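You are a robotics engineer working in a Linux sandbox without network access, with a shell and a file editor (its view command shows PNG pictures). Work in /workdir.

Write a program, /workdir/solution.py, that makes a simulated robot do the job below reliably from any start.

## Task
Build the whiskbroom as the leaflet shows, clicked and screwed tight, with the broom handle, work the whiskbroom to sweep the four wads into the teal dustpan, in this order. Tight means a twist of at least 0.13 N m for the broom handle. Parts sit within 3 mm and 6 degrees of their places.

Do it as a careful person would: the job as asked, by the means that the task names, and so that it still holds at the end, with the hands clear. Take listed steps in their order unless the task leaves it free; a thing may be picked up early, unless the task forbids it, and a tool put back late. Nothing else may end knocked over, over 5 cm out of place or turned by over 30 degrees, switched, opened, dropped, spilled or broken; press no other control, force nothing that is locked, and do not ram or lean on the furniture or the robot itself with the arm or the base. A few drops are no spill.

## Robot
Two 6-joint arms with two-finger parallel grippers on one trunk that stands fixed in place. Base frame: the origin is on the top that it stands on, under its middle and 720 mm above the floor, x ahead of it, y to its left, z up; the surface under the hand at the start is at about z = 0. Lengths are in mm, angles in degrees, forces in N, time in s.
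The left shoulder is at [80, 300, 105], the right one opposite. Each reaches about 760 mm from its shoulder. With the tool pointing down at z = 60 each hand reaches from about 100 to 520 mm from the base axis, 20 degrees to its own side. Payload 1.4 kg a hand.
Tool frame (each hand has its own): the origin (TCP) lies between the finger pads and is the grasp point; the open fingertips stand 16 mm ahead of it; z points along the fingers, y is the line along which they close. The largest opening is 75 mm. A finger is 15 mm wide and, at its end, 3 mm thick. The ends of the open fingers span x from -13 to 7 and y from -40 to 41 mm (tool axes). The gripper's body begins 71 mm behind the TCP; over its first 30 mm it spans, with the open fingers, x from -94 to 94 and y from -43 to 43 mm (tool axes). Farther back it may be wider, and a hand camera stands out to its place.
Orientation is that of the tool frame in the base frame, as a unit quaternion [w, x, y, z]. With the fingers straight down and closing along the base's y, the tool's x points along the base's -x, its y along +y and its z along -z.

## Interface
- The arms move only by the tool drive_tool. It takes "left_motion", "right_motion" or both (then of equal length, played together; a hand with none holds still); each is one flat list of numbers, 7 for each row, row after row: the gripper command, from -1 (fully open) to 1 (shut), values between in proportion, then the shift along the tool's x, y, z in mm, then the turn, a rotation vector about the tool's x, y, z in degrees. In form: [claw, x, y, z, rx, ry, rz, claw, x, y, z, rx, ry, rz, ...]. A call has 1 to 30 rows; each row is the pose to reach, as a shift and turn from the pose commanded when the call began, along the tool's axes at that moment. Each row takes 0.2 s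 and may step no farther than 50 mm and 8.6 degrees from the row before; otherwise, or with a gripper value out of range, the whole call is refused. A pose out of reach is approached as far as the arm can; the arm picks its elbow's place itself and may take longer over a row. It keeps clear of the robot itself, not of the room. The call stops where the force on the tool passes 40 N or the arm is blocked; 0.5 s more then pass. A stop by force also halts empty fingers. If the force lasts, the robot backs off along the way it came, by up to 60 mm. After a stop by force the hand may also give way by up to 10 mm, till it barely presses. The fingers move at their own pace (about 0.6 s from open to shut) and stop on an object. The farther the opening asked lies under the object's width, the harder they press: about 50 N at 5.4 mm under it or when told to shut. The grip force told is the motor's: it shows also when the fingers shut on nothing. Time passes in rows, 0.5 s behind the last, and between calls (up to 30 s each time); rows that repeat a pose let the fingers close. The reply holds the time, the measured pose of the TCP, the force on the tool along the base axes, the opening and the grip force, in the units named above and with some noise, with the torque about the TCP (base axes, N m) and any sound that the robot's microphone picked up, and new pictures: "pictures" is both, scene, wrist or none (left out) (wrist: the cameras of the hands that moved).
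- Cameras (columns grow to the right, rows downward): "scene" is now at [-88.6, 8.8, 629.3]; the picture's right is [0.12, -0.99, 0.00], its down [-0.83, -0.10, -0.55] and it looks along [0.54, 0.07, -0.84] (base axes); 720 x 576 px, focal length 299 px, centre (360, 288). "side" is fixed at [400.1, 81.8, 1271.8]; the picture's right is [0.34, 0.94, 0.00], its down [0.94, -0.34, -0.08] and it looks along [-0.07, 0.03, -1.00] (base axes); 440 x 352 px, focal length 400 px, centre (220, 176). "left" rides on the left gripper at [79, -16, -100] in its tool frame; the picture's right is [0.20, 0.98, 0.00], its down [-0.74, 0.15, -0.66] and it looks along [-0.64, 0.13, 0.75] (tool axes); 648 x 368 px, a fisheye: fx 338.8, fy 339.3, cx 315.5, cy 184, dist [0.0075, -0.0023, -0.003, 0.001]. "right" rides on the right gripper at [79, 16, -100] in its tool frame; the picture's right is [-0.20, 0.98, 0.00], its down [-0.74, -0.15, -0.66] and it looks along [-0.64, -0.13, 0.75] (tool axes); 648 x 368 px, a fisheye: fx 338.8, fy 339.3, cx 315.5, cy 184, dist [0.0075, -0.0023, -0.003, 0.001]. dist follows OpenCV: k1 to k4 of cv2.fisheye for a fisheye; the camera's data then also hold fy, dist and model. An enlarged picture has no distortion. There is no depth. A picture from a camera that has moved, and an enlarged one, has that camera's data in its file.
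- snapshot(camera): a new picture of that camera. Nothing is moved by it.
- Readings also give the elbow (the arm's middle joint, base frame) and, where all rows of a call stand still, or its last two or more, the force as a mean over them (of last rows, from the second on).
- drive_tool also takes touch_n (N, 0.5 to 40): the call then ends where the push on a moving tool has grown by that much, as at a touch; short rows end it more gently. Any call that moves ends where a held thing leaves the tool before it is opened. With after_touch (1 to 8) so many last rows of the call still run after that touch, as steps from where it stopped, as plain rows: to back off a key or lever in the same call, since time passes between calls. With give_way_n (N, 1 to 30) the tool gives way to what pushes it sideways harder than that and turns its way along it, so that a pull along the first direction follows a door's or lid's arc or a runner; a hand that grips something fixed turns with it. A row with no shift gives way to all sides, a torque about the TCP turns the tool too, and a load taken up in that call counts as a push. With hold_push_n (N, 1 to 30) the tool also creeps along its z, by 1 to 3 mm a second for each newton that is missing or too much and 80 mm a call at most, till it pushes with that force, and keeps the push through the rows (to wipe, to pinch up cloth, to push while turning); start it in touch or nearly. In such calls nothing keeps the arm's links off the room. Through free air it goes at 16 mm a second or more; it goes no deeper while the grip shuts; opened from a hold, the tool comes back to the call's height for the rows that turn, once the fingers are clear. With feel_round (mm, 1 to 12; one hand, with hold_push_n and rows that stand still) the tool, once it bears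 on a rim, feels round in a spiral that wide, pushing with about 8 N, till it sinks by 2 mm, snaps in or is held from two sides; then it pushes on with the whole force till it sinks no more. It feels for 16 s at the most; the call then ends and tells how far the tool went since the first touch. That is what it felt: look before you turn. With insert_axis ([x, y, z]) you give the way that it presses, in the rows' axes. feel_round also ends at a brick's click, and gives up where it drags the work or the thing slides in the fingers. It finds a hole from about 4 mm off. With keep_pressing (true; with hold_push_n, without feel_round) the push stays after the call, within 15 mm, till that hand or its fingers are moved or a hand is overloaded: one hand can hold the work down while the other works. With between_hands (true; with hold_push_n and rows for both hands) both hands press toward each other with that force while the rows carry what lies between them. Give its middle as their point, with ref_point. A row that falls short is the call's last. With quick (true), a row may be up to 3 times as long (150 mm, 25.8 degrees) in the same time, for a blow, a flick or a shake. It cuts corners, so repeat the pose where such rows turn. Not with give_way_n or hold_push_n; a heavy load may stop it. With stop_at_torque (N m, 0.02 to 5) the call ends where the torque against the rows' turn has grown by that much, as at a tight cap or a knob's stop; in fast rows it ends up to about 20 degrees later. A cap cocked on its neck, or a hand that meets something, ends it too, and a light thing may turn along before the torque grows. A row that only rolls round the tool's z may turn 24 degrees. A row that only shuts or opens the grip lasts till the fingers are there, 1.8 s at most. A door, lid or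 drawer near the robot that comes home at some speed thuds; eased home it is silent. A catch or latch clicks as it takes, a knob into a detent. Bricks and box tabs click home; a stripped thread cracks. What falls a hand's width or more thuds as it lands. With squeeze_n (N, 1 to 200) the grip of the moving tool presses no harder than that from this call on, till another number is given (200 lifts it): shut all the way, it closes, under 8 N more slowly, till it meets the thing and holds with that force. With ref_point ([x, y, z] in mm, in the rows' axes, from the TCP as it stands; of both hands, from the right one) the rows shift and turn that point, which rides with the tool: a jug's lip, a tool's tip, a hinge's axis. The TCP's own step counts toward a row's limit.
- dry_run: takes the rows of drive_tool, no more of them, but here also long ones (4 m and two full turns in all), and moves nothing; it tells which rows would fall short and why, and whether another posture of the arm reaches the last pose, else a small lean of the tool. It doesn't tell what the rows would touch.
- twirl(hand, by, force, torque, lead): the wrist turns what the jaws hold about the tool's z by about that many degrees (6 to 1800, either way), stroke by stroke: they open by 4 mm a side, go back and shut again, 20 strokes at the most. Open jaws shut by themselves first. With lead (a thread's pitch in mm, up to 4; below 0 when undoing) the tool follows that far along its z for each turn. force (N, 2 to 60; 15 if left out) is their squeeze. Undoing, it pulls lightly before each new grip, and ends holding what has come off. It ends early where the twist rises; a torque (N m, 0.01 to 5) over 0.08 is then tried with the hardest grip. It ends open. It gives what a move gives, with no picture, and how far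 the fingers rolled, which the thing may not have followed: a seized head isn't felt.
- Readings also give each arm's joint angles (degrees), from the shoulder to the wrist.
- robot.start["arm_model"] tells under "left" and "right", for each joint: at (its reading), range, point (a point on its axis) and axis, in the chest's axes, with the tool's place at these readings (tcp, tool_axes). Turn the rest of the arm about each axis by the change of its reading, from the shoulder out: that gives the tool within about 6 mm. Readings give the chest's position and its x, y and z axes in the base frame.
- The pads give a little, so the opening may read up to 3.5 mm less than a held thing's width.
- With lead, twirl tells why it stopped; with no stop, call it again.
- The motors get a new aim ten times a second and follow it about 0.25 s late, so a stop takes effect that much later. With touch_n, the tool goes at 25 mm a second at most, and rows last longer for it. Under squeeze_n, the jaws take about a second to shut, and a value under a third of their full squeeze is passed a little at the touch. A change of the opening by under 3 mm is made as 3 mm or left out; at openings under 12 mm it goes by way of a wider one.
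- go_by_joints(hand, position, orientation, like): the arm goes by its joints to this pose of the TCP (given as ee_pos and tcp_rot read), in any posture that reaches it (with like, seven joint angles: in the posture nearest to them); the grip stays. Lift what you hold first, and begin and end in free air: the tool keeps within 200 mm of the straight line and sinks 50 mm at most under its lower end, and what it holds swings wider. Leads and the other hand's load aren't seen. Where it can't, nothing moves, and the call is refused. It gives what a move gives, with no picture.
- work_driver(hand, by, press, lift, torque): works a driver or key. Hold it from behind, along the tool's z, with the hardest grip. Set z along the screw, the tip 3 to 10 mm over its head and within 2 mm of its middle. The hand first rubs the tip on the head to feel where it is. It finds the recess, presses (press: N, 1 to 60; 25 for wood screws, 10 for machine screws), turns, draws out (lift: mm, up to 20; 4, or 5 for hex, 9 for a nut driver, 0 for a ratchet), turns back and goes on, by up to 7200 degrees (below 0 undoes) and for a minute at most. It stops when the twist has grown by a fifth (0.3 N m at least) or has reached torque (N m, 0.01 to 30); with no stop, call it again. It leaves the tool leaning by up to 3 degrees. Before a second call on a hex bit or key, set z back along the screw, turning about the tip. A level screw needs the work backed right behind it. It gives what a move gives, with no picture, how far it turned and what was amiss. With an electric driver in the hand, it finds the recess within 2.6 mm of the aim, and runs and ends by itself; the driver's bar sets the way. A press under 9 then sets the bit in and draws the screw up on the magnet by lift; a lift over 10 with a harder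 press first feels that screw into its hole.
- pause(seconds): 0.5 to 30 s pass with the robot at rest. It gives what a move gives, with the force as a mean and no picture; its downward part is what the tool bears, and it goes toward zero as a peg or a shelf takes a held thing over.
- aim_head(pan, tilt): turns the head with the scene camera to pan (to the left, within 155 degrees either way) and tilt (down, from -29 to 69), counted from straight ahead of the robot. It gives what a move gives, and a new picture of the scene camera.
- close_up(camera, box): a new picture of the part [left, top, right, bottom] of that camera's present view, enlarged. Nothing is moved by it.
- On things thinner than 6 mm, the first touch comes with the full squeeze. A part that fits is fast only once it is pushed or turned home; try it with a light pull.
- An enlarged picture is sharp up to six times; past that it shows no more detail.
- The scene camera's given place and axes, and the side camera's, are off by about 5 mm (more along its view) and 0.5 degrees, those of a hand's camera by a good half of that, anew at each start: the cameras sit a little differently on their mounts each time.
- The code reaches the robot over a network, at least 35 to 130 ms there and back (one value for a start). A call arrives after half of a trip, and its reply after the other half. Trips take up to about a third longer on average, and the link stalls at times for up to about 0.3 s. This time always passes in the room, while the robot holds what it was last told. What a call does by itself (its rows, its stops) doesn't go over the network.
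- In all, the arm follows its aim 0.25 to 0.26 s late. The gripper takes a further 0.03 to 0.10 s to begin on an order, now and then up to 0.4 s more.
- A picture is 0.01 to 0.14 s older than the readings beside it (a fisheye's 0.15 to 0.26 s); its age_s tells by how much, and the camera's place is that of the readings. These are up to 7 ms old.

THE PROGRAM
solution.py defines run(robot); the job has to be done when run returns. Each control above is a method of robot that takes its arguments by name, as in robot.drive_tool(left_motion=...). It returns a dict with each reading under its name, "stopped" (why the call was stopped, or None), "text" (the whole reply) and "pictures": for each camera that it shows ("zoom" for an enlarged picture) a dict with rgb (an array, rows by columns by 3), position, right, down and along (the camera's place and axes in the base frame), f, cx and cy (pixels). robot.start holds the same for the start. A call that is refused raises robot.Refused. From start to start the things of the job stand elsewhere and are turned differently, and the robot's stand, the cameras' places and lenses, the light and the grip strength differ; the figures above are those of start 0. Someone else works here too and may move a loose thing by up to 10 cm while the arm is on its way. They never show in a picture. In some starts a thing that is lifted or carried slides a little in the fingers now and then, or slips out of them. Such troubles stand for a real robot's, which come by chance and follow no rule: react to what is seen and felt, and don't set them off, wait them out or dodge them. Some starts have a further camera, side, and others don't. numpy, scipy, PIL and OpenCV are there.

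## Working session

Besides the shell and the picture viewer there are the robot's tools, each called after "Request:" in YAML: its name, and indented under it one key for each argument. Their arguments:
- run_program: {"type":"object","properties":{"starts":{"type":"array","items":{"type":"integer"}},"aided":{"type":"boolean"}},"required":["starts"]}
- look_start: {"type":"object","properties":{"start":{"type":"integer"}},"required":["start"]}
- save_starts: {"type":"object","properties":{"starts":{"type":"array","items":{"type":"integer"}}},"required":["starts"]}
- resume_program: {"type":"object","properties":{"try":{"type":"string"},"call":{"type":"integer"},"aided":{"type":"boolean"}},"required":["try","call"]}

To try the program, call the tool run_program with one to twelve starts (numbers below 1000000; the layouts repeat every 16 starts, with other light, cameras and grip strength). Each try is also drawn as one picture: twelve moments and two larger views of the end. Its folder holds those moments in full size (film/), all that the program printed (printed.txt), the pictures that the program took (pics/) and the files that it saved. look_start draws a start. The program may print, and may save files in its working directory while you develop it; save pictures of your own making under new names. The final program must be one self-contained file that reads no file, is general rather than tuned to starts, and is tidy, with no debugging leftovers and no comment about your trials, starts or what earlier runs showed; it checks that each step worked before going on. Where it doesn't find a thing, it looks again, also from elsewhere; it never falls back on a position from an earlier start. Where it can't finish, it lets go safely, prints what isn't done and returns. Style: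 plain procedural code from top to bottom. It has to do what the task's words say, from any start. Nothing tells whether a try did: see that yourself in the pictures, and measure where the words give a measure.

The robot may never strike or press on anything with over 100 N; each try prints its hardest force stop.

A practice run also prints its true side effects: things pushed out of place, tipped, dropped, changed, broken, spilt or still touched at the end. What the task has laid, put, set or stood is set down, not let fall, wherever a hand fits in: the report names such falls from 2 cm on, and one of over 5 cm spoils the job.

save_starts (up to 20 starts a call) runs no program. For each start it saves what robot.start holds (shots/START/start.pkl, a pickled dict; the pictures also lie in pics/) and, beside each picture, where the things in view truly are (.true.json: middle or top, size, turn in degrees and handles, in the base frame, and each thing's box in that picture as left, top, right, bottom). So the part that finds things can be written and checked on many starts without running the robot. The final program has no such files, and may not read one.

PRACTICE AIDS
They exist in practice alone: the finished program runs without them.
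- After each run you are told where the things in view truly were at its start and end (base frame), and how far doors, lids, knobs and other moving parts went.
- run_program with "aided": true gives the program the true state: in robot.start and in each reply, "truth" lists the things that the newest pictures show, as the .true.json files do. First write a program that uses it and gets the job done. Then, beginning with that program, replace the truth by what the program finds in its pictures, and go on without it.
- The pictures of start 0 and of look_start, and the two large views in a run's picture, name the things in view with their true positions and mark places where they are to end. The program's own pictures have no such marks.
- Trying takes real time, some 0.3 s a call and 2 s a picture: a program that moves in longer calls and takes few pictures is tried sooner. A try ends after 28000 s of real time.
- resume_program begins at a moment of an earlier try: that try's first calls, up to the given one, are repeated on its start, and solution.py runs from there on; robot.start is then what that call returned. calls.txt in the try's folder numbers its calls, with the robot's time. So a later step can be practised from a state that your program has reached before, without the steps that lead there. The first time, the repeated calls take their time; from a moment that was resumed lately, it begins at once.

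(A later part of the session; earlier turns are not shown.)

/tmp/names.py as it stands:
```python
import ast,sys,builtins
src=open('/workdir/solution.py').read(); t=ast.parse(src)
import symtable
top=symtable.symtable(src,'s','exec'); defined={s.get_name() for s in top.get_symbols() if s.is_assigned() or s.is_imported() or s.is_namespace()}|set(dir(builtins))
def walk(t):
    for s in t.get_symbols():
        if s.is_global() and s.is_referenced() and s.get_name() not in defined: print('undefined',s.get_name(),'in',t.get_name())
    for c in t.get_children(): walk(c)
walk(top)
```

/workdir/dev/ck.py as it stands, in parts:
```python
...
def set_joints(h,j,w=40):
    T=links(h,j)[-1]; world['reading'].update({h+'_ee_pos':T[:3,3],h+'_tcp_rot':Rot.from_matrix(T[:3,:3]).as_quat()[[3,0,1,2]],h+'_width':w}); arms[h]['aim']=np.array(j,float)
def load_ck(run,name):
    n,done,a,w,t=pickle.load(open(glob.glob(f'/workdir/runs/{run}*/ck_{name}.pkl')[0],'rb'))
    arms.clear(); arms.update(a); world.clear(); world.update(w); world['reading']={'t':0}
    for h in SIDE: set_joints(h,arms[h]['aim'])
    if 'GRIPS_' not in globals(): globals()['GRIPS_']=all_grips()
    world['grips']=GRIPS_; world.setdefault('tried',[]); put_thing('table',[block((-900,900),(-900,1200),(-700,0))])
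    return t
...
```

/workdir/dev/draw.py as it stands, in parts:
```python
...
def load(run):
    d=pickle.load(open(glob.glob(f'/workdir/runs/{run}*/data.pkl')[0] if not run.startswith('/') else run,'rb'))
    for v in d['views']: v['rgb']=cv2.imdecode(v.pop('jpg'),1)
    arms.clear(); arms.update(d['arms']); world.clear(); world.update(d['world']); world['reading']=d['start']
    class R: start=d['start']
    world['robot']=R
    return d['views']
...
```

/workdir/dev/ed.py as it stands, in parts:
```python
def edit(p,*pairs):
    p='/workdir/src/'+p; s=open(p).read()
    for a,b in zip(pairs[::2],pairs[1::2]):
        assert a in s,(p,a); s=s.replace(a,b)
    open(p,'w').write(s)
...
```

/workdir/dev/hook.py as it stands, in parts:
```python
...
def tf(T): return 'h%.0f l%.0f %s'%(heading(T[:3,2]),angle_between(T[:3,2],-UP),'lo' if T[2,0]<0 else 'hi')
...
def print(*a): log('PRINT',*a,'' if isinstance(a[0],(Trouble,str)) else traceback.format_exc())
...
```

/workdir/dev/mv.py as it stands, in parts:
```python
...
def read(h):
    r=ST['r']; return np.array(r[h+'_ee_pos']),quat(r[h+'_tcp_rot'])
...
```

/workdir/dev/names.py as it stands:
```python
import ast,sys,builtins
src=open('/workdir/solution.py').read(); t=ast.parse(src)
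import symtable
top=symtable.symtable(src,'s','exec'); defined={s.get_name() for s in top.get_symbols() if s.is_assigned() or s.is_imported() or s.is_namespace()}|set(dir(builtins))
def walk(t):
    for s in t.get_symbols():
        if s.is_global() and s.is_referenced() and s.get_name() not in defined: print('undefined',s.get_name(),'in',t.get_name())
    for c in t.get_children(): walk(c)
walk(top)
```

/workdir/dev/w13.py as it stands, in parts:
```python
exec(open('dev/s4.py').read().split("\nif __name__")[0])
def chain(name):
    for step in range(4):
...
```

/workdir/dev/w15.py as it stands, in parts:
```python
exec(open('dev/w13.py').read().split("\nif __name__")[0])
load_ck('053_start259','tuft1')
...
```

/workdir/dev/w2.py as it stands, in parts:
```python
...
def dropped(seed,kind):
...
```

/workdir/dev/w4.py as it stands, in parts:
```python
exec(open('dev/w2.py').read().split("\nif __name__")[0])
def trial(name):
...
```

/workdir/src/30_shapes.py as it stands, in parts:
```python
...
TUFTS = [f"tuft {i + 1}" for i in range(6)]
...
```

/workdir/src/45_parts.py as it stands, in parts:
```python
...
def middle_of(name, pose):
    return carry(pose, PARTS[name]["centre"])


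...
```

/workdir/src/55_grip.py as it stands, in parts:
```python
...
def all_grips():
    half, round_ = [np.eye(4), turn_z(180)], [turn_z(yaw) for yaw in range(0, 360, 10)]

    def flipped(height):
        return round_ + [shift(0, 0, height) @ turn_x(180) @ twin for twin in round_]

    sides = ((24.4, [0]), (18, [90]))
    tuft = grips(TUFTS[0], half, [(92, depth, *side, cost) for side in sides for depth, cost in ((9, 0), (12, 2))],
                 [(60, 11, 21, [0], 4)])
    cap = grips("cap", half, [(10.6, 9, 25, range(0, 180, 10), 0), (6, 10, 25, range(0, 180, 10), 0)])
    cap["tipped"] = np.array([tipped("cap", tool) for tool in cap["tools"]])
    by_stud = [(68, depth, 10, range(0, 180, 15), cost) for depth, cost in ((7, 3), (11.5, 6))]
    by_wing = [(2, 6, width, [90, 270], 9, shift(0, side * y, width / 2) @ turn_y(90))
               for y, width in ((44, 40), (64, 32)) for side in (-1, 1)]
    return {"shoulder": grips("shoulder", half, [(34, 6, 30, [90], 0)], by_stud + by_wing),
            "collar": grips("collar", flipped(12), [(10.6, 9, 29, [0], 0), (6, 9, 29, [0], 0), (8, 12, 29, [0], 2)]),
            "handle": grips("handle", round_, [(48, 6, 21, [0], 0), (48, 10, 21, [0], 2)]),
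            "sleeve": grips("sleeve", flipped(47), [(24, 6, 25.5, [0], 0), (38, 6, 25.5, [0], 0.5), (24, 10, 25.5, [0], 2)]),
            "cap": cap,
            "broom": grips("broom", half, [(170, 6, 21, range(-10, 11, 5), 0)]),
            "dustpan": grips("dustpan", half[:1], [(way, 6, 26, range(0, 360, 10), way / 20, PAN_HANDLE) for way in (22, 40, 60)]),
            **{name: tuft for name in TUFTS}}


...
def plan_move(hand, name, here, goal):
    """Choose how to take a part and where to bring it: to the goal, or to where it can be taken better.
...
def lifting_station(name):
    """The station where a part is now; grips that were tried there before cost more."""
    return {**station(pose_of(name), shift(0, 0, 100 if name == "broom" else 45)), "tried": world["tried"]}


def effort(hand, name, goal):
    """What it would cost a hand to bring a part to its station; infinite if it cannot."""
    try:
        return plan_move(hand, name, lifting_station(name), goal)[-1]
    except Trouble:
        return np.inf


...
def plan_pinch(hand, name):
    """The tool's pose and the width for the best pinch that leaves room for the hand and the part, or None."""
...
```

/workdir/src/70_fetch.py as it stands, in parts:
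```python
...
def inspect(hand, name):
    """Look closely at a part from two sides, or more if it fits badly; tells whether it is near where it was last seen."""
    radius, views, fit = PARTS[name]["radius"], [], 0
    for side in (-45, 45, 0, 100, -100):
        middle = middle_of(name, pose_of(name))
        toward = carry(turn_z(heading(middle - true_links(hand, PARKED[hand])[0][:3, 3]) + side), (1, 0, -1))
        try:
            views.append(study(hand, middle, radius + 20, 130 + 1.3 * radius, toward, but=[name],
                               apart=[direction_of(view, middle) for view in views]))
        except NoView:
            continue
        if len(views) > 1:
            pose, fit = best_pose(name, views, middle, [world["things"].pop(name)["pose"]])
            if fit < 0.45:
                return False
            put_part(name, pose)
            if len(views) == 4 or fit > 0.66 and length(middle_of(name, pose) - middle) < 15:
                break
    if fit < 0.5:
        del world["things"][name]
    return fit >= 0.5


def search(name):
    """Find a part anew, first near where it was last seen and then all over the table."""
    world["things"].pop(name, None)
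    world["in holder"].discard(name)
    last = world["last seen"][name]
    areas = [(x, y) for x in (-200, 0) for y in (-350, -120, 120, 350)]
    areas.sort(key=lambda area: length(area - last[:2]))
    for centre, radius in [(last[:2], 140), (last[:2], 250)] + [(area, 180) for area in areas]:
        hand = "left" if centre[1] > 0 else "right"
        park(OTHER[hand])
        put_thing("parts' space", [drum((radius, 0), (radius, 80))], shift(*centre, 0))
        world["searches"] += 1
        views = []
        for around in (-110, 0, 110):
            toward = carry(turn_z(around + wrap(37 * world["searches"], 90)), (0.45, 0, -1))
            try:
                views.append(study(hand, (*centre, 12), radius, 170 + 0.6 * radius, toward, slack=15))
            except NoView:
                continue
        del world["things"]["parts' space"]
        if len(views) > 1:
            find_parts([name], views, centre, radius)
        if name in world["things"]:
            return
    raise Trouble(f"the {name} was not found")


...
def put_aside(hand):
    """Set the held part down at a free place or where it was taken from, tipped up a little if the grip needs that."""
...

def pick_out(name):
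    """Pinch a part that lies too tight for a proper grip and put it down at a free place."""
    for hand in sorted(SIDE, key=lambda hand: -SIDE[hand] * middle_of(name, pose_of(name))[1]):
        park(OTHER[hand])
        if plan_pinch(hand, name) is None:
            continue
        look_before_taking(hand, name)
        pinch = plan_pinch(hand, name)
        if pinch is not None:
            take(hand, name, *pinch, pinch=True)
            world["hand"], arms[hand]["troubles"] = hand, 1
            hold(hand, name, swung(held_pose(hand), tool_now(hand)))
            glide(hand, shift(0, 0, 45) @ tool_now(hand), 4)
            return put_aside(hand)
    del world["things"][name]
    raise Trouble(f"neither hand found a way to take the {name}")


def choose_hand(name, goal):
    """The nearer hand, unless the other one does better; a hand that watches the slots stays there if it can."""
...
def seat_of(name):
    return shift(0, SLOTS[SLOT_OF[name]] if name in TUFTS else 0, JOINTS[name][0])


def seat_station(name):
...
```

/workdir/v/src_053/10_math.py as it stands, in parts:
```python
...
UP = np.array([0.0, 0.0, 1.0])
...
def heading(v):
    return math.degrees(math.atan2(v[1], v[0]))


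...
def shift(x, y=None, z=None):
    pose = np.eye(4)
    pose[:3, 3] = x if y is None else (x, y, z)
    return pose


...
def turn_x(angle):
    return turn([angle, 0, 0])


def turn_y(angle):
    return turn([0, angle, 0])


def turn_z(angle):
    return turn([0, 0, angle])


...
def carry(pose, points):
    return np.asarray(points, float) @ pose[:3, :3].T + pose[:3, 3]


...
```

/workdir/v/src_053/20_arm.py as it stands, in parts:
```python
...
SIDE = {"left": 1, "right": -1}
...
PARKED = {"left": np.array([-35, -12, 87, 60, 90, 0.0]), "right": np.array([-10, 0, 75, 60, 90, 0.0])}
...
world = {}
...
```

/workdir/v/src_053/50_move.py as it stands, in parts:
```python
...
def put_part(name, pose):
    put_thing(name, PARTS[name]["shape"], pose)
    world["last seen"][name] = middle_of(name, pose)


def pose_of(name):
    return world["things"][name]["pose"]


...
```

Request:
run_program:
  starts: [259,261,263,267]
  aided: true

```text
start 259: the program ran to its end; ended at 560 s after 289 calls; force stops 0; side effects: none; picture: runs/055_start259/film.png
truly, at the start (base frame, mm): bristle bar middle [432.0, 39.0, 95.0], turned -91.0 degrees; broom collar middle [286.0, -171.0, 15.0], turned -57.0 degrees; grip sleeve middle [365.0, -240.0, 33.0], turned 150.0 degrees; bristle tuft middle [397.0, 314.0, 58.0], turned -91.0 degrees; bristle tuft middle [396.0, 254.0, 58.0], turned -91.0 degrees; bristle tuft middle [395.0, 194.0, 58.0], turned -91.0 degrees; bristle tuft middle [288.0, 317.0, 58.0], turned -91.0 degrees; bristle tuft middle [286.0, 257.0, 58.0], turned -91.0 degrees; bristle tuft middle [285.0, 197.0, 58.0], turned -91.0 degrees; broom shoulder middle [435.0, -205.0, 23.0], turned 94.0 degrees; broom handle middle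 [333.0, -149.0, 67.0], turned -91.0 degrees; hanging cap middle [276.0, -287.0, 9.0], turned -160.0 degrees; teal dustpan middle [557.0, 549.0, 32.0], turned 97.0 degrees; orange tissue wad middle [364.0, 452.0, 13.0], turned 167.0 degrees; red tissue wad middle [288.0, 438.0, 13.0], turned 27.0 degrees; green tissue wad middle [295.0, 512.0, 13.0], turned 8.0 degrees
truly, at the end (base frame, mm): bristle bar middle [431.0, 39.0, 95.0], turned -91.0 degrees; broom collar middle [286.0, -171.0, 15.0], turned -57.0 degrees; grip sleeve middle [365.0, -240.0, 33.0], turned 150.0 degrees; bristle tuft middle [398.0, 314.0, 58.0], turned -91.0 degrees; bristle tuft middle [396.0, 254.0, 58.0], turned -91.0 degrees; bristle tuft middle [395.0, 194.0, 58.0], turned -91.0 degrees; bristle tuft middle [288.0, 317.0, 58.0], turned -91.0 degrees; bristle tuft middle [286.0, 257.0, 58.0], turned -91.0 degrees; bristle tuft middle [431.0, 26.0, 65.0], turned -91.0 degrees; broom shoulder middle [306.0, 1.0, 47.0], turned 88.0 degrees; broom handle middle [426.0, -163.0, 67.0], turned -33.0 degrees; hanging cap middle [276.0, -287.0, 9.0], turned -160.0 degrees; teal dustpan middle [557.0, 549.0, 32.0], turned 97.0 degrees; green tissue wad middle [295.0, 512.0, 13.0], turned 8.0 degrees; orange tissue wad middle [364.0, 452.0, 13.0], turned 167.0 degrees; red tissue wad middle [288.0, 438.0, 13.0], turned 27.0 degrees

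start 261: the program ran to its end; ended at 630 s after 296 calls; force stops 0; side effects: none; picture: runs/055_start261/film.png
truly, at the start (base frame, mm): bristle bar middle [415.0, 40.0, 95.0], turned -90.0 degrees; broom collar middle [279.0, -319.0, 6.0], turned -38.0 degrees; grip sleeve middle [293.0, -205.0, 33.0], turned -38.0 degrees; bristle tuft middle [375.0, 315.0, 58.0], turned -90.0 degrees; bristle tuft middle [375.0, 255.0, 58.0], turned -90.0 degrees; bristle tuft middle [375.0, 195.0, 58.0], turned -90.0 degrees; bristle tuft middle [265.0, 315.0, 58.0], turned -90.0 degrees; bristle tuft middle [265.0, 255.0, 58.0], turned -90.0 degrees; bristle tuft middle [265.0, 195.0, 58.0], turned -90.0 degrees; broom shoulder middle [392.0, -272.0, 22.0], turned -101.0 degrees; broom handle middle [320.0, -150.0, 67.0], turned -90.0 degrees; hanging cap middle [231.0, -193.0, 22.0], turned -112.0 degrees; teal dustpan middle [518.0, 480.0, 32.0], turned 173.0 degrees; orange tissue wad middle [313.0, 439.0, 13.0], turned 169.0 degrees; whiskbroom leaflet middle [572.0, -154.0, 133.0], turned -88.0 degrees; red tissue wad middle [243.0, 432.0, 13.0], turned 4.0 degrees
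truly, at the end (base frame, mm): bristle bar middle [415.0, 40.0, 95.0], turned -90.0 degrees; broom collar middle [279.0, -319.0, 6.0], turned -38.0 degrees; grip sleeve middle [293.0, -205.0, 33.0], turned -38.0 degrees; bristle tuft middle [375.0, 316.0, 58.0], turned -90.0 degrees; bristle tuft middle [375.0, 255.0, 58.0], turned -90.0 degrees; bristle tuft middle [375.0, 195.0, 58.0], turned -90.0 degrees; bristle tuft middle [265.0, 315.0, 58.0], turned -90.0 degrees; bristle tuft middle [265.0, 255.0, 58.0], turned -90.0 degrees; bristle tuft middle [295.0, 291.0, 16.0], turned 179.0 degrees; broom shoulder middle [290.0, -2.0, 23.0], turned -120.0 degrees; broom handle middle [292.0, 89.0, 67.0], turned 75.0 degrees; teal dustpan middle [518.0, 480.0, 32.0], turned 173.0 degrees; purple tissue wad middle [314.0, 530.0, 14.0], turned 1.0 degrees; orange tissue wad middle [313.0, 439.0, 13.0], turned 169.0 degrees; green tissue wad middle [254.0, 498.0, 13.0], turned 13.0 degrees; red tissue wad middle [243.0, 432.0, 13.0], turned 4.0 degrees

start 263: the program ran to its end; ended at 705 s after 340 calls; force stops 0; side effects: none; picture: runs/055_start263/film.png
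truly, at the start (base frame, mm): bristle bar middle [415.0, 40.0, 95.0], turned -90.0 degrees; broom collar middle [420.0, -303.0, 6.0], turned -69.0 degrees; grip sleeve middle [226.0, -138.0, 33.0], turned -157.0 degrees; bristle tuft middle [375.0, 315.0, 58.0], turned -90.0 degrees; bristle tuft middle [375.0, 255.0, 58.0], turned -90.0 degrees; bristle tuft middle [375.0, 195.0, 58.0], turned -90.0 degrees; bristle tuft middle [265.0, 315.0, 58.0], turned -90.0 degrees; bristle tuft middle [265.0, 255.0, 58.0], turned -90.0 degrees; bristle tuft middle [265.0, 195.0, 58.0], turned -90.0 degrees; broom shoulder middle [400.0, -173.0, 47.0], turned -90.0 degrees; broom handle middle [320.0, -150.0, 67.0], turned -90.0 degrees; hanging cap middle [304.0, -274.0, 17.0], turned -15.0 degrees; teal dustpan middle [518.0, 494.0, 32.0], turned 165.0 degrees; orange tissue wad middle [326.0, 440.0, 13.0], turned 163.0 degrees; small yellow t-shirt middle [606.0, 229.0, 32.0], its own corners (two of the hem, then the upper outer ends) [[527.0, 225.0, 1.0], [599.0, 233.0, 1.0], [655.0, 131.0, 1.0], [551.0, 306.0, 1.0]], the middle of its top edge [690.0, 206.0, 5.0], 21% lying open; red tissue wad middle [251.0, 443.0, 13.0], turned 13.0 degrees
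truly, at the end (base frame, mm): bristle bar middle [415.0, 40.0, 95.0], turned -90.0 degrees; broom collar middle [418.0, -307.0, 6.0], turned -71.0 degrees; grip sleeve middle [226.0, -138.0, 33.0], turned -157.0 degrees; bristle tuft middle [375.0, 315.0, 58.0], turned -90.0 degrees; bristle tuft middle [375.0, 255.0, 58.0], turned -90.0 degrees; bristle tuft middle [375.0, 195.0, 58.0], turned -90.0 degrees; bristle tuft middle [265.0, 315.0, 58.0], turned -90.0 degrees; bristle tuft middle [265.0, 255.0, 58.0], turned -90.0 degrees; bristle tuft middle [415.0, 27.0, 65.0], turned -90.0 degrees; broom shoulder middle [289.0, -1.0, 23.0], turned 30.0 degrees; broom handle middle [293.0, 95.0, 19.0], turned -120.0 degrees; hanging cap middle [304.0, -274.0, 17.0], turned -15.0 degrees; teal dustpan middle [518.0, 494.0, 32.0], turned 165.0 degrees; purple tissue wad middle [327.0, 509.0, 14.0], turned -5.0 degrees; orange tissue wad middle [326.0, 440.0, 13.0], turned 163.0 degrees; red tissue wad middle [251.0, 443.0, 13.0], turned 13.0 degrees

start 267: the program ran to its end; ended at 581 s after 292 calls; force stops 0; side effects: none; picture: runs/055_start267/film.png
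truly, at the start (base frame, mm): bristle bar middle [448.0, -8.0, 95.0], turned -93.0 degrees; broom collar middle [275.0, -251.0, 15.0], turned 21.0 degrees; grip sleeve middle [422.0, -350.0, 24.0], turned -143.0 degrees; bristle tuft middle [421.0, 269.0, 58.0], turned -93.0 degrees; bristle tuft middle [419.0, 209.0, 58.0], turned -93.0 degrees; bristle tuft middle [416.0, 149.0, 58.0], turned -93.0 degrees; bristle tuft middle [312.0, 274.0, 58.0], turned -93.0 degrees; bristle tuft middle [309.0, 214.0, 58.0], turned -93.0 degrees; bristle tuft middle [306.0, 155.0, 58.0], turned -93.0 degrees; broom shoulder middle [437.0, -206.0, 23.0], turned -121.0 degrees; broom handle middle [344.0, -193.0, 67.0], turned -93.0 degrees; hanging cap middle [332.0, -313.0, 18.0], turned 48.0 degrees; teal dustpan middle [577.0, 426.0, 32.0], turned -177.0 degrees; orange tissue wad middle [377.0, 406.0, 13.0], turned 156.0 degrees; red tissue wad middle [290.0, 414.0, 13.0], turned 9.0 degrees; purple tissue wad middle [374.0, 475.0, 14.0], turned -18.0 degrees
truly, at the end (base frame, mm): bristle bar middle [449.0, -8.0, 95.0], turned -93.0 degrees; broom collar middle [275.0, -251.0, 15.0], turned 21.0 degrees; grip sleeve middle [422.0, -350.0, 24.0], turned -143.0 degrees; bristle tuft middle [421.0, 269.0, 58.0], turned -93.0 degrees; bristle tuft middle [419.0, 209.0, 58.0], turned -93.0 degrees; bristle tuft middle [416.0, 149.0, 58.0], turned -93.0 degrees; bristle tuft middle [312.0, 274.0, 58.0], turned -93.0 degrees; bristle tuft middle [309.0, 214.0, 58.0], turned -93.0 degrees; bristle tuft middle [448.0, -21.0, 65.0], turned -93.0 degrees; broom shoulder middle [322.0, -43.0, 47.0], turned 87.0 degrees; broom handle middle [412.0, -135.0, 67.0], turned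 -63.0 degrees; hanging cap middle [332.0, -313.0, 18.0], turned 48.0 degrees; teal dustpan middle [577.0, 426.0, 32.0], turned -177.0 degrees; green tissue wad middle [289.0, 470.0, 13.0], turned 10.0 degrees; purple tissue wad middle [374.0, 475.0, 14.0], turned -18.0 degrees; red tissue wad middle [290.0, 414.0, 13.0], turned 9.0 degrees
```

```bash
cd /workdir; for d in runs/055_*/; do echo "=== $d"; sed -n '/CHECKPOINT ready/,$p' $d/log.txt | grep -E 'STOOD|TEST|PRINT|GAVE|STOP|GOT|search|take |ALL DONE|HEARD|Error' | cut -c1-150; done; sed -n '/STOOD tuft/,/CHECKPOINT t /p' runs/055_start261/log.txt | grep -v 'get_clear' | cut -c1-160 | head -50
```

```text
=== runs/055_start259/
[79 t=167 cpu=62] take right shoulder [74.9, 8.3]
[90 t=197 cpu=65] STOOD shoulder [-92. -44.  24.]
[90 t=197 cpu=65] TEST wing 40
[102 t=214 cpu=70] search shoulder 
[117 t=239 cpu=75] take right shoulder [74.9, 41.9]
[145 t=284 cpu=83] take right shoulder [74.9, 8.3]
[146 t=287 cpu=83] GOT shoulder
[163 t=322 cpu=85] take left tuft 1 [23.4, 23.4]
[173 t=340 cpu=87] STOOD tuft 1 [-90. 190.   9.]
[185 t=358 cpu=92] search tuft 1 
[201 t=391 cpu=96] take left tuft 1 [23.4, 23.4]
[230 t=442 cpu=102] HEARD snap
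[241 t=464 cpu=104] take right handle [0.0, 19.8]
[250 t=484 cpu=105] STOOD handle [   0. -200.    9.]
[262 t=499 cpu=116] search handle 
[278 t=540 cpu=120] take right handle [0.0, 19.5]
[279 t=542 cpu=120] GOT handle
[287 t=557 cpu=122] ALL DONE
=== runs/055_start261/
[75 t=166 cpu=57] take right shoulder [75.0, 36.8]
[88 t=208 cpu=59] STOOD shoulder [-121.  -46.   24.]
[88 t=208 cpu=59] TEST wing 32
[100 t=223 cpu=65] search shoulder 
[116 t=259 cpu=72] take right shoulder [75.0, 34.1]
[143 t=310 cpu=78] take right shoulder [75.0, 8.3]
[144 t=313 cpu=78] GOT shoulder
[162 t=341 cpu=79] take left tuft 1 [23.4, 23.4]
[172 t=361 cpu=81] STOOD tuft 1 [-90. 190.   9.]
[184 t=382 cpu=86] search tuft 1 
[185 t=392 cpu=91] PRINT neither hand found a way to take the tuft 1 
[199 t=414 cpu=102] search tuft 1 
[200 t=429 cpu=106] PRINT neither hand found a way to take the tuft 1 
[215 t=458 cpu=112] search tuft 1 
[216 t=464 cpu=116] PRINT neither hand found a way to take the tuft 1 
[230 t=486 cpu=123] search tuft 1 
[231 t=495 cpu=127] PRINT neither hand found a way to take the tuft 1 
[231 t=495 cpu=127] GAVE UP ('tuft 1',)
[243 t=519 cpu=129] take right handle [38.4, 19.6]
[252 t=539 cpu=130] STOOD handle [   0. -200.    9.]
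[266 t=557 cpu=140] search handle 
[283 t=599 cpu=147] take right handle [38.4, 19.2]
[284 t=601 cpu=147] GOT handle
[294 t=628 cpu=149] ALL DONE
=== runs/055_start263/
[91 t=202 cpu=64] take right shoulder [75.0, 8.0]
[103 t=245 cpu=74] STOOD shoulder [-85. -39.  24.]
[103 t=245 cpu=74] TEST wing 32
[115 t=264 cpu=78] search shoulder 
[132 t=296 cpu=84] take right shoulder [75.0, 34.0]
[160 t=341 cpu=93] take right shoulder [75.0, 8.2]
[161 t=343 cpu=93] GOT shoulder
[178 t=372 cpu=95] take left tuft 1 [23.5, 23.2]
[187 t=391 cpu=96] STOOD tuft 1 [-90. 190.   9.]
[200 t=416 cpu=102] search tuft 1 
[215 t=450 cpu=108] take left tuft 1 [17.0, 23.2]
[242 t=503 cpu=119] HEARD snap
[252 t=524 cpu=121] take right handle [0.0, 19.5]
[261 t=544 cpu=123] STOOD handle [   0. -200.    9.]
[310 t=633 cpu=160] search handle 
[326 t=665 cpu=165] take right handle [0.0, 19.8]
[327 t=667 cpu=165] GOT handle
[338 t=703 cpu=167] ALL DONE
=== runs/055_start267/
[74 t=170 cpu=58] take right shoulder [75.1, 8.2]
[83 t=190 cpu=59] STOOD shoulder [-75. -25.  24.]
[83 t=190 cpu=59] TEST wing 32
[95 t=206 cpu=65] search shoulder 
[111 t=238 cpu=71] take right shoulder [75.1, 34.0]
[136 t=276 cpu=76] take right shoulder [75.1, 8.2]
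[137 t=278 cpu=76] GOT shoulder
[155 t=315 cpu=78] take left tuft 1 [23.5, 23.5]
[165 t=337 cpu=80] STOOD tuft 1 [-190.  180.    9.]
[177 t=358 cpu=85] search tuft 1 
[194 t=395 cpu=90] take left tuft 1 [23.5, 23.5]
[233 t=464 cpu=99] HEARD snap
[244 t=489 cpu=101] take right handle [0.0, 19.4]
[253 t=507 cpu=103] STOOD handle [ -30. -130.    9.]
[265 t=526 cpu=112] search handle 
[281 t=561 cpu=117] take right handle [0.0, 19.4]
[282 t=564 cpu=117] GOT handle
[290 t=578 cpu=119] ALL DONE
[172 t=361 cpu=81] STOOD tuft 1 [-90. 190.   9.]
[184 t=382 cpu=86] best_pose tuft 1 (array([-121.3,  202.6,   14.8]), 'tilt', 87, 'yaw', 87, np.float64(0.61))
[184 t=382 cpu=86] search tuft 1 
[185 t=392 cpu=91] PRINT neither hand found a way to take the tuft 1 
[199 t=414 cpu=96] best_pose tuft 1 (array([-120.6,  202.7,   15.1]), 'tilt', 86, 'yaw', 57, np.float64(0.53))
[199 t=414 cpu=98] best_pose tuft 1 (array([-121.2,  202.7,   16.1]), 'tilt', 88, 'yaw', 104, np.float64(0.58))
[199 t=414 cpu=101] best_pose tuft 1 (array([-121. ,  202.7,   14.9]), 'tilt', 88, 'yaw', 112, np.float64(0.58))
[199 t=414 cpu=102] best_pose tuft 1 (array([-114.8,  267.4,   14.7]), 'tilt', 67, 'yaw', -92, np.float64(0.22))
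[199 t=414 cpu=102] search tuft 1 
[200 t=429 cpu=106] PRINT neither hand found a way to take the tuft 1 
[215 t=458 cpu=112] best_pose tuft 1 (array([-121. ,  202.7,   14.8]), 'tilt', 88, 'yaw', 95, np.float64(0.63))
[215 t=458 cpu=112] search tuft 1 
[216 t=464 cpu=116] PRINT neither hand found a way to take the tuft 1 
[230 t=486 cpu=123] best_pose tuft 1 (array([-120.5,  202.7,   14.7]), 'tilt', 86, 'yaw', 88, np.float64(0.6))
[230 t=486 cpu=123] search tuft 1 
[231 t=495 cpu=127] PRINT neither hand found a way to take the tuft 1 
[231 t=495 cpu=127] GAVE UP ('tuft 1',)
[234 t=503 cpu=128] CHECKPOINT t 378 MB 13:23
```

```bash
cd /workdir && cat > /tmp/e1.py <<'EOF'
exec(open('/workdir/dev/ed.py').read())
edit('55_grip.py','((44, 40), (64, 32))','((44, 41), (64, 33))')
edit('70_fetch.py','''def pick_out(name):
''','''def leave_for_last(name):
    """The tufts are all alike: those in the holders take their turns first, which makes room round a fallen one."""
    queue = [name] + [tuft for tuft in TUFTS if tuft in world["in holder"]]
    poses = [pose_of(tuft) for tuft in queue]
    for tuft, pose in zip(queue, poses[1:] + poses[:1]):
        put_part(tuft, pose)
    world["in holder"] ^= {queue[0], queue[-1]}


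def pick_out(name):
''','''            return put_aside(hand)
    del world["things"][name]
''','''            return put_aside(hand)
    if name in TUFTS and world["in holder"] & set(TUFTS):
        leave_for_last(name)
    else:
        del world["things"][name]
''')
EOF
python /tmp/e1.py; cat > dev/w17.py <<'EOF'
exec(open('dev/w13.py').read().split("\nif __name__")[0])
load('055_start261'); mid=world['last seen']['tuft 1']; print(mid)
for spin in (turn_y(88),turn_x(90)@turn_z(0)):
    load_ck('055_start261','ready'); ax=carry(spin,UP)
    P=shift(-121,202.7,14.8 if abs(ax[0])>.5 else 21)@turn_z(87-heading(ax))@spin
    for k,t in enumerate(TUFTS[:5]): put_part(t,seat_of(t)); world['in holder'].discard(t)
    name='tuft 6'; put_part(name,P); world['in holder'].discard(name); print(middle_of(name,P).round()); chain(name)
EOF
cat > dev/w18.py <<'EOF'
exec(open('dev/w2.py').read().split("\nif __name__")[0])
def able(name): return any(effort(h,name,seat_station(name))<np.inf or plan_pinch(h,name) is not None for h in SIDE)
t0=time.time()
for seed in range(400):
    if time.time()-t0>100: break
    name,zone,run=dropped(seed,'tuft')
    if zone!='holders' or name=='tuft 6' or middle_of(name,pose_of(name))[1]<135: continue
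    if able(name): print(seed,'ok',flush=True); continue
    P=pose_of(name)
    for t in TUFTS[:5]: put_part(t,seat_of(t))
    put_part('tuft 6',P); print(seed,name,middle_of(name,P).round(),'later:',able('tuft 6'),flush=True)
EOF
(python dev/w17.py > /tmp/o1 2>&1 & timeout 150 python dev/w18.py > /tmp/o2 2>&1; wait); cat /tmp/o1 /tmp/o2; cat mk; grep -n 'def checkpoint' -B1 -A22 dev/hook.py; grep -ln 'restore\|resume' dev/e*.py; grep 'CHECKPOINT t ' runs/055_start261/log.txt
```

```text
[-120.04  251.63   17.79]
[-118.  252.   17.]
   none; pinch [False, False]
[-118.  252.   21.]
   none; pinch [True, False]
9 ok
19 ok
40 ok
42 tuft 1 [-164.  300.   21.] later: False
53 ok
62 ok
69 ok
88 ok
100 ok
101 ok
104 ok
119 ok
131 ok
135 ok
148 tuft 1 [-82. 287.  21.] later: True
151 ok
153 ok
162 ok
173 ok
205 ok
206 tuft 4 [-81. 309.  21.] later: False
207 tuft 1 [ -4. 309.  17.] later: False
217 ok
219 ok
#!/usr/bin/env python3
import sys,glob,base64,zlib,pickle
src=''.join(open(f).read() for f in sorted(glob.glob('/workdir/src/*.py')))
res=''
if len(sys.argv)>2:
    raw=open(glob.glob(f'/workdir/runs/{sys.argv[2]}*/ck_{sys.argv[3]}.pkl')[0],'rb').read(); res=base64.b64encode(zlib.compress(raw)).decode(); print('resume at call',pickle.loads(raw)[0])
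src+=open('/workdir/dev/hook.py').read()+open(f'/workdir/dev/{sys.argv[1]}.py').read()+f'\nRESUME={res!r}\n'
open('/workdir/solution.py','w').write(src)
exec(src.replace("open('log.txt','w',buffering=1)",'None'))
33-DONE=[]
34:def checkpoint(name):
35-    DONE.append(name); call('pause',seconds=0.5)
36-    pickle.dump((NCALL[0],DONE,arms,{k:v for k,v in world.items() if k not in('robot','reading','grips','survey')},TRUTH),open(f'ck_{name.replace(" ","")}.pkl','wb')); log('CHECKPOINT',name,resource.getrusage(0).ru_maxrss//1024,'MB',time.strftime('%H:%M'))
37-def todo(name): return name not in DONE
38-def run(robot):
39-    if RESUME:
40-        import base64,zlib
41-        NCALL[0],done,a,w,t=pickle.loads(zlib.decompress(base64.b64decode(RESUME))); DONE.extend(done); arms.update(a); world.update(w); TRUTH.update(t)
42-        for h in SIDE: arms[h].setdefault('troubles',0); arms[h].setdefault('lag',np.zeros(6)); arms[h].setdefault('pull',np.zeros(6))
43-        world.setdefault('put on',None); world.setdefault('tried',[]); world.setdefault('last seen',{}); world.setdefault('searches',0); world.setdefault('in holder',set())
44-        world.update(heard='',robot=robot,reading=robot.start,grips=all_grips())
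45-    try: experiment(robot)
46-    except Exception: log(traceback.format_exc()); _print('ERROR')
47-    dump()
48-def true_at(name):
49-    b=TRUTH['bristle bar']; return carry(inverse(shift(*b['centre'][:2],0)@turn_z(b['yaw']+90)),TRUTH[name]['centre'])
50-
51-def traced(f,show=lambda r:r):
52-    def g(*a,**k):
53-        r=f(*a,**k); log(f.__name__,*[x for x in a if isinstance(x,str)],show(r)); return r
54-    g.__name__=f.__name__
55-    return g
56-def tf(T): return 'h%.0f l%.0f %s'%(heading(T[:3,2]),angle_between(T[:3,2],-UP),'lo' if T[2,0]<0 else 'hi')
[234 t=503 cpu=128] CHECKPOINT t 378 MB 13:23
```

```bash
cd /workdir && cat > dev/w19.py <<'EOF'
exec(open('dev/w13.py').read().split("\nif __name__")[0])
park=lambda h:set_joints(h,PARKED[h],40)
for run in sys.argv[1:]:
    load_ck(run,'ready'); [park(h) for h in SIDE]
    put_part('tuft 1',shift(-121,202.7,14.8)@turn_z(87)@turn_y(88)); world['in holder'].discard('tuft 1')
    try: print(choose_hand('tuft 1',seat_station('tuft 1')))
    except Trouble as e: print(e)
    print(sorted(world['in holder']),[middle_of(t,pose_of(t)).round().tolist() for t in TUFTS])
    for t in TUFTS[:5]:
        h=choose_hand(t,seat_station(t)); r=plan_move(h,t,lifting_station(t),seat_station(t)); print(t,h,tf(r[0]),r[3],round(r[4],1))
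        put_part(t,seat_of(t)); world['in holder'].discard(t)
    try: print(choose_hand('tuft 6',seat_station('tuft 6')))
    except Trouble as e: print(e,'tuft 6' in world['things'])
EOF
(python dev/w19.py 055_start261 > /tmp/o1 2>&1 & python dev/w19.py 055_start267 > /tmp/o2 2>&1; wait); cat /tmp/o1 /tmp/o2; ./mk e10; python dev/names.py; diff -r v/src_047 src | grep -v '^[0-9]' | cut -c1-170
```

```text
neither hand found a way to take the tuft 1
['handle', 'tuft 1', 'tuft 2', 'tuft 3', 'tuft 4', 'tuft 5'] [[-150.0, 215.0, 58.0], [-150.0, 275.0, 58.0], [-40.0, 155.0, 58.0], [-40.0, 215.0, 58.0], [-40.0, 275.0, 58.0], [-118.0, 252.0, 17.0]]
tuft 1 left h0 l39 lo True 4.6
tuft 2 right h90 l63 lo True 7.4
tuft 3 left h0 l51 lo True 6.6
tuft 4 left h0 l39 lo True 5.4
tuft 5 left h0 l39 lo True 5.0
neither hand found a way to take the tuft 6 False
neither hand found a way to take the tuft 1
['handle', 'tuft 1', 'tuft 2', 'tuft 3', 'tuft 4', 'tuft 5'] [[-150.0, 215.0, 58.0], [-150.0, 275.0, 58.0], [-40.0, 155.0, 58.0], [-40.0, 215.0, 58.0], [-40.0, 275.0, 58.0], [-118.0, 252.0, 17.0]]
tuft 1 left h0 l51 lo True 4.8
tuft 2 left h0 l54 lo True 6.3
tuft 3 left h0 l57 lo True 7.2
tuft 4 left h0 l48 lo True 5.7
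tuft 5 left h0 l45 lo True 5.2
neither hand found a way to take the tuft 6 False
diff -r v/src_047/10_math.py src/10_math.py
> from itertools import product
diff -r v/src_047/30_shapes.py src/30_shapes.py
> TALL = TUFTS + ["handle"]
diff -r v/src_047/45_parts.py src/45_parts.py
<            "brown": ((0.24, 0.48, -1.8), (0.6, 1.1, 0.25)),
---
>            "brown": ((0.15, 0.44, -1.8), (0.6, 1.1, 0.9)),
< def likely_places(name, views, centre, radius):
<     """A few places on the table or the mat round a centre where the pictures agree on the part's colour."""
---
> def likely_places(name, views, centre, radius, on_end=False):
>     """A few places round a centre where the pictures agree on the part's colour; one that stands on end is told by its top."""
<     for height in {round(carry(rest, part["centre"])[2] / 8) * 8 for rest in part["rests"]}:
---
>     colour, blur, heights = part["colours"][0], part["radius"] / 20, {round(carry(rest, part["centre"])[2] / 8) * 8 for rest in part["rests"]}
>     if on_end:
>         colour, blur, heights = part["colours"][-1], 1, [2 * part["centre"][2] - 2]
>     for height in heights:
<         some = np.flatnonzero(sum(likeness(view, part["colours"][0], points) > 0 for view in views) >= min(2, len(views)))
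---
>         some = np.flatnonzero(sum(likeness(view, colour, points) > 0 for view in views) >= min(2, len(views)))
<         votes[some] = np.maximum(votes[some], sum(evidence(view, name, part["colours"][0], points[some]) for view in views))
<     votes = cv2.GaussianBlur(votes.reshape(grid.shape[:2]), (0, 0), part["radius"] / 20).ravel()
---
>         votes[some] = np.maximum(votes[some], sum(evidence(view, name, colour, points[some]) for view in views))
>     votes = cv2.GaussianBlur(votes.reshape(grid.shape[:2]), (0, 0), blur).ravel()
<     while len(places) < 4 and votes.max() > least:
---
>     while len(places) < 4 - 2 * on_end and votes.max() > least:
<     """The pose of a part that rests near a place, however it is turned, and how well that fits from 0 to 1."""
---
>     """The pose of a part that rests near a place, however it is turned, and how well that fits from 0 to 1.
> 
>     A tall part on end may be judged by its edges alone, as its shaded sides show little of its colour.
>     """
>     def on_end(pose):
>         return name in TALL and pose[2, 2] > 0.99
> 
<         return share - floating + colour_score(name, small, pose) / most, share - floating, pose
---
>         by_colour = colour_score(name, small, pose) / most
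>         return share - floating + (max(by_colour, 1.5 * share) if on_end(pose) else by_colour), share - floating, pose
<     return shift(0, 0, sunk * (0 < sunk < 4)) @ pose, (share + colour_match(name, views, pose)) / 2
---
>     return shift(0, 0, sunk * (0 < sunk < 4)) @ pose, (share + max(colour_match(name, views, pose), share * on_end(pose))) / 2
>             if name in TALL and not tried:
>                 for place in likely_places(name, views, centre, radius, on_end=True):
>                     pose, fit = best_pose(name, views, place, [shift(*place, ground_level(place))])
>                     results.append((fit, name, pose))
<             if fit > 0.45 and name not in taken and all(length(middle_of(name, pose) - other) > 15 for other in taken.values()):
<                 taken[name] = middle_of(name, pose)
---
>             middle = middle_of(name, pose)
>             in_leaflet = "leaflet" in world["things"] and gaps(world["things"]["leaflet"]["planes"], middle[None])[0] < -3
>             if fit > 0.45 and not in_leaflet and name not in taken and all(length(middle - other) > 15 for other in taken.values()):
>                 taken[name] = middle
diff -r v/src_047/55_grip.py src/55_grip.py
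< def grips(name, twins, firm, weak=(), axis=np.eye(4)):
---
> def grips(name, twins, firm, weak=()):
<     Each kind is the height on the axis that is gripped, how far along the pads that is,
<     the width there, the headings from which it may be taken, and a cost.
---
>     Each kind is the height on the axis that is gripped, how far along the pads that is, the width there,
>     the headings from which it may be taken, a cost, and that axis if it is not the part's own.
<     for kind in [*firm, *weak]:
<         height, depth, width, headings, cost = kind
---
>     for i, kind in enumerate([*firm, *weak]):
>         height, depth, width, headings, cost, axis = (*kind, np.eye(4))[:6]
<                     options.append((tool, width, cost + abs(lean) / 40, kind in weak))
---
>                     options.append((tool, width, cost + abs(lean) / 40, i >= len(firm)))
<     return {"shoulder": grips("shoulder", half, [(34, 6, 30, [90], 0)], [(68, depth, 10, range(0, 180, 15), cost) for depth, cost in ((7, 3), (11.5, 6))]),
---
>     by_stud = [(68, depth, 10, range(0, 180, 15), cost) for depth, cost in ((7, 3), (11.5, 6))]
>     by_wing = [(2, 6, width, [90, 270], 9, shift(0, side * y, width / 2) @ turn_y(90))
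>                for y, width in ((44, 41), (64, 33)) for side in (-1, 1)]
>     return {"shoulder": grips("shoulder", half, [(34, 6, 30, [90], 0)], by_stud + by_wing),
<             "dustpan": grips("dustpan", half[:1], [(way, 6, 26, range(0, 360, 10), way / 20) for way in (22, 40, 60)], axis=PAN_HANDLE),
---
>             "dustpan": grips("dustpan", half[:1], [(way, 6, 26, range(0, 360, 10), way / 20, PAN_HANDLE) for way in (22, 40, 60)]),
> def is_like(tools, tool):
>     return (np.abs(tools - tool) < (0.3, 0.3, 0.3, 15)).all((-2, -1))
> 
> 
<         costs += 3 * (np.abs(tools - tool) < (0.3, 0.3, 0.3, 15)).all((-2, -1))
---
>         costs += 3 * is_like(tools, tool)
<     """What it costs that other things are near when the tool grips the part at a station."""
---
>     """What it costs that other things are near when the tool grips the part at a station; none may be between the fingers."""
>     between = np.vstack([FINGER_SKIN * (1, 0, 1) + (0, y, 0) for y in np.linspace(-width / 2, width / 2, 5)])
>     if "tried" in place and gaps(all_solids((name,) + FLOORS[:2]), carry(tool, between)).min() < 0:
>         return np.inf
> 
> 
> PINCH_POINT = shift(0, 0, 10)
> 
> 
> def floor_gap(hand, tool, width, floors=FLOORS):
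>     """How far the gripper at a pose, and its camera with a margin, stay from what things rest on."""
>     around = np.vstack([hand_balls(width), balls([carry(arms[hand]["mount"], (0, 0, -10))], 25)])
>     solids = [planes for floor in floors for planes in world["things"][floor]["planes"]]
>     return (gaps(solids, carry(tool, around[:, :3])) - around[:, 3]).min()
> 
> 
> def pinches(hand, name):
>     """Ways to pinch a lying part anywhere along it, also askew: the cost, the tool's pose and the width between the fingers."""
>     pose, own = pose_of(name), skin(PARTS[name]["shape"], 4)
>     points, top = carry(pose, own), own[:, 2].max()
>     for height, skew, back, lean, roll in product(np.linspace(6, top - 5, int(top / 18) + 1), range(-45, 46, 15), (0, 180),
>                                                   range(-48, 61, 12), (-15, 0, 15)):
>         tool = leaning(carry(pose, (0, 0, height)), heading(pose[:3, 2]) + skew + back, lean) @ turn_x(roll) @ inverse(PINCH_POINT)
>         if ease(rough_joints(hand, tool)) < 2:
>             continue
>         x, y, z = carry(inverse(tool), points).T
>         between = y[(z < 17) & (x < 9) & (x > 0.91 * z - 23)]
>         width = np.ptp(between)
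>         tool = tool @ shift(0, between.min() + width / 2, 0)
>         sunk = max(0, 1 - floor_gap(hand, tool, width + SPARE_WIDTH, FLOORS[:2]))
>         if sunk < 5 and width + SPARE_WIDTH < 75:
>             yield abs(skew) / 15 + abs(height - top / 2) / 30 + abs(roll) / 10 + sunk, shift(0, 0, sunk) @ tool, width
> 
> 
> def swung(pose, tool):
>     """Where a part ends up when the fingers shut on it askew and swing it square to themselves."""
>     pinched = inverse(tool @ PINCH_POINT) @ pose
>     axis, square = pinched[:3, 2], pinched[:3, 2] * (1, 0, 1)
>     pinched = turn(angle_between(axis, square) * unit(np.cross(axis, square))) @ pinched
>     return tool @ PINCH_POINT @ shift(0, -pinched[1, 3], 0) @ pinched
> 
> 
> def plan_pinch(hand, name):
>     """The tool's pose and the width for the best pinch that leaves room for the hand and the part, or None."""
>     here, best, best_cost = lifting_station(name), None, np.inf
>     own, others = skin(PARTS[name]["shape"], 9), all_solids((name,) + FLOORS[:2])
>     for cost, tool, width in sorted(pinches(hand, name), key=lambda pinch: pinch[0]):
>         cost += 3 * sum(is_like(tool, tried) for tried in here["tried"])
>         points = carry(swung(here["pose"], tool), own)
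>         if cost < best_cost and min(gaps(others, points + height * UP).min() for height in (0, 45)) > -2:
>             cost += crowding(hand, name, here, tool, width)
>             if cost < best_cost:
>                 best, best_cost = (tool, width), cost
>     return best
diff -r v/src_047/70_fetch.py src/70_fetch.py
< def take(hand, name, tool, width):
<     """Close the fingers on a part at a pose of the tool, after a last look at it."""
---
> def take(hand, name, tool, width, pinch=False):
>     """Close the fingers on a part at a pose of the tool, after a last look at it; a pinch may turn out narrower."""
<     if abs(gripped - width + 1) > (7 if name == "dustpan" else 4):
---
>     slack = 7 if name == "dustpan" else 4
>     if not (5 if pinch else width - 1 - slack) <= gripped <= width - 1 + slack:
<     around = hand_balls(opening(hand) + SPARE_WIDTH)
<     floors = [planes for floor in FLOORS for planes in world["things"][floor]["planes"]]
<         if (gaps(floors, carry(tool, around[:, :3])) - around[:, 3]).min() > -0.5:
---
>         if floor_gap(hand, tool, opening(hand) + SPARE_WIDTH) > -0.5:
> def look_before_taking(hand, name):
>     if name not in world["in holder"] and not inspect(hand, name):
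>         raise Trouble(f"the {name} is not where it was seen")
> 
> 
> def leave_for_last(name):
>     """The tufts are all alike: those in the holders take their turns first, which makes room round a fallen one."""
>     queue = [name] + [tuft for tuft in TUFTS if tuft in world["in holder"]]
>     poses = [pose_of(tuft) for tuft in queue]
>     for tuft, pose in zip(queue, poses[1:] + poses[:1]):
>         put_part(tuft, pose)
>     world["in holder"] ^= {queue[0], queue[-1]}
> 
> 
> def pick_out(name):
>     """Pinch a part that lies too tight for a proper grip and put it down at a free place."""
>     for hand in sorted(SIDE, key=lambda hand: -SIDE[hand] * middle_of(name, pose_of(name))[1]):
>         park(OTHER[hand])
>         if plan_pinch(hand, name) is None:
>             continue
>         look_before_taking(hand, name)
>         pinch = plan_pinch(hand, name)
>         if pinch is not None:
>             take(hand, name, *pinch, pinch=True)
>             world["hand"], arms[hand]["troubles"] = hand, 1
>             hold(hand, name, swung(held_pose(hand), tool_now(hand)))
>             glide(hand, shift(0, 0, 45) @ tool_now(hand), 4)
>             return put_aside(hand)
>     if name in TUFTS and world["in holder"] & set(TUFTS):
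>         leave_for_last(name)
>     else:
>         del world["things"][name]
>     raise Trouble(f"neither hand found a way to take the {name}")
> 
> 
<     if name not in world["in holder"]:
<         del world["things"][name]
<     raise Trouble(f"neither hand found a way to take the {name}")
---
>     if name in world["in holder"]:
>         raise Trouble(f"neither hand found a way to take the {name}")
>     pick_out(name)
>     raise Trouble(f"the {name} had to be moved to a free place first")
<         if name not in world["in holder"] and not inspect(hand, name):
<             raise Trouble(f"the {name} is not where it was seen")
---
>         look_before_taking(hand, name)
```

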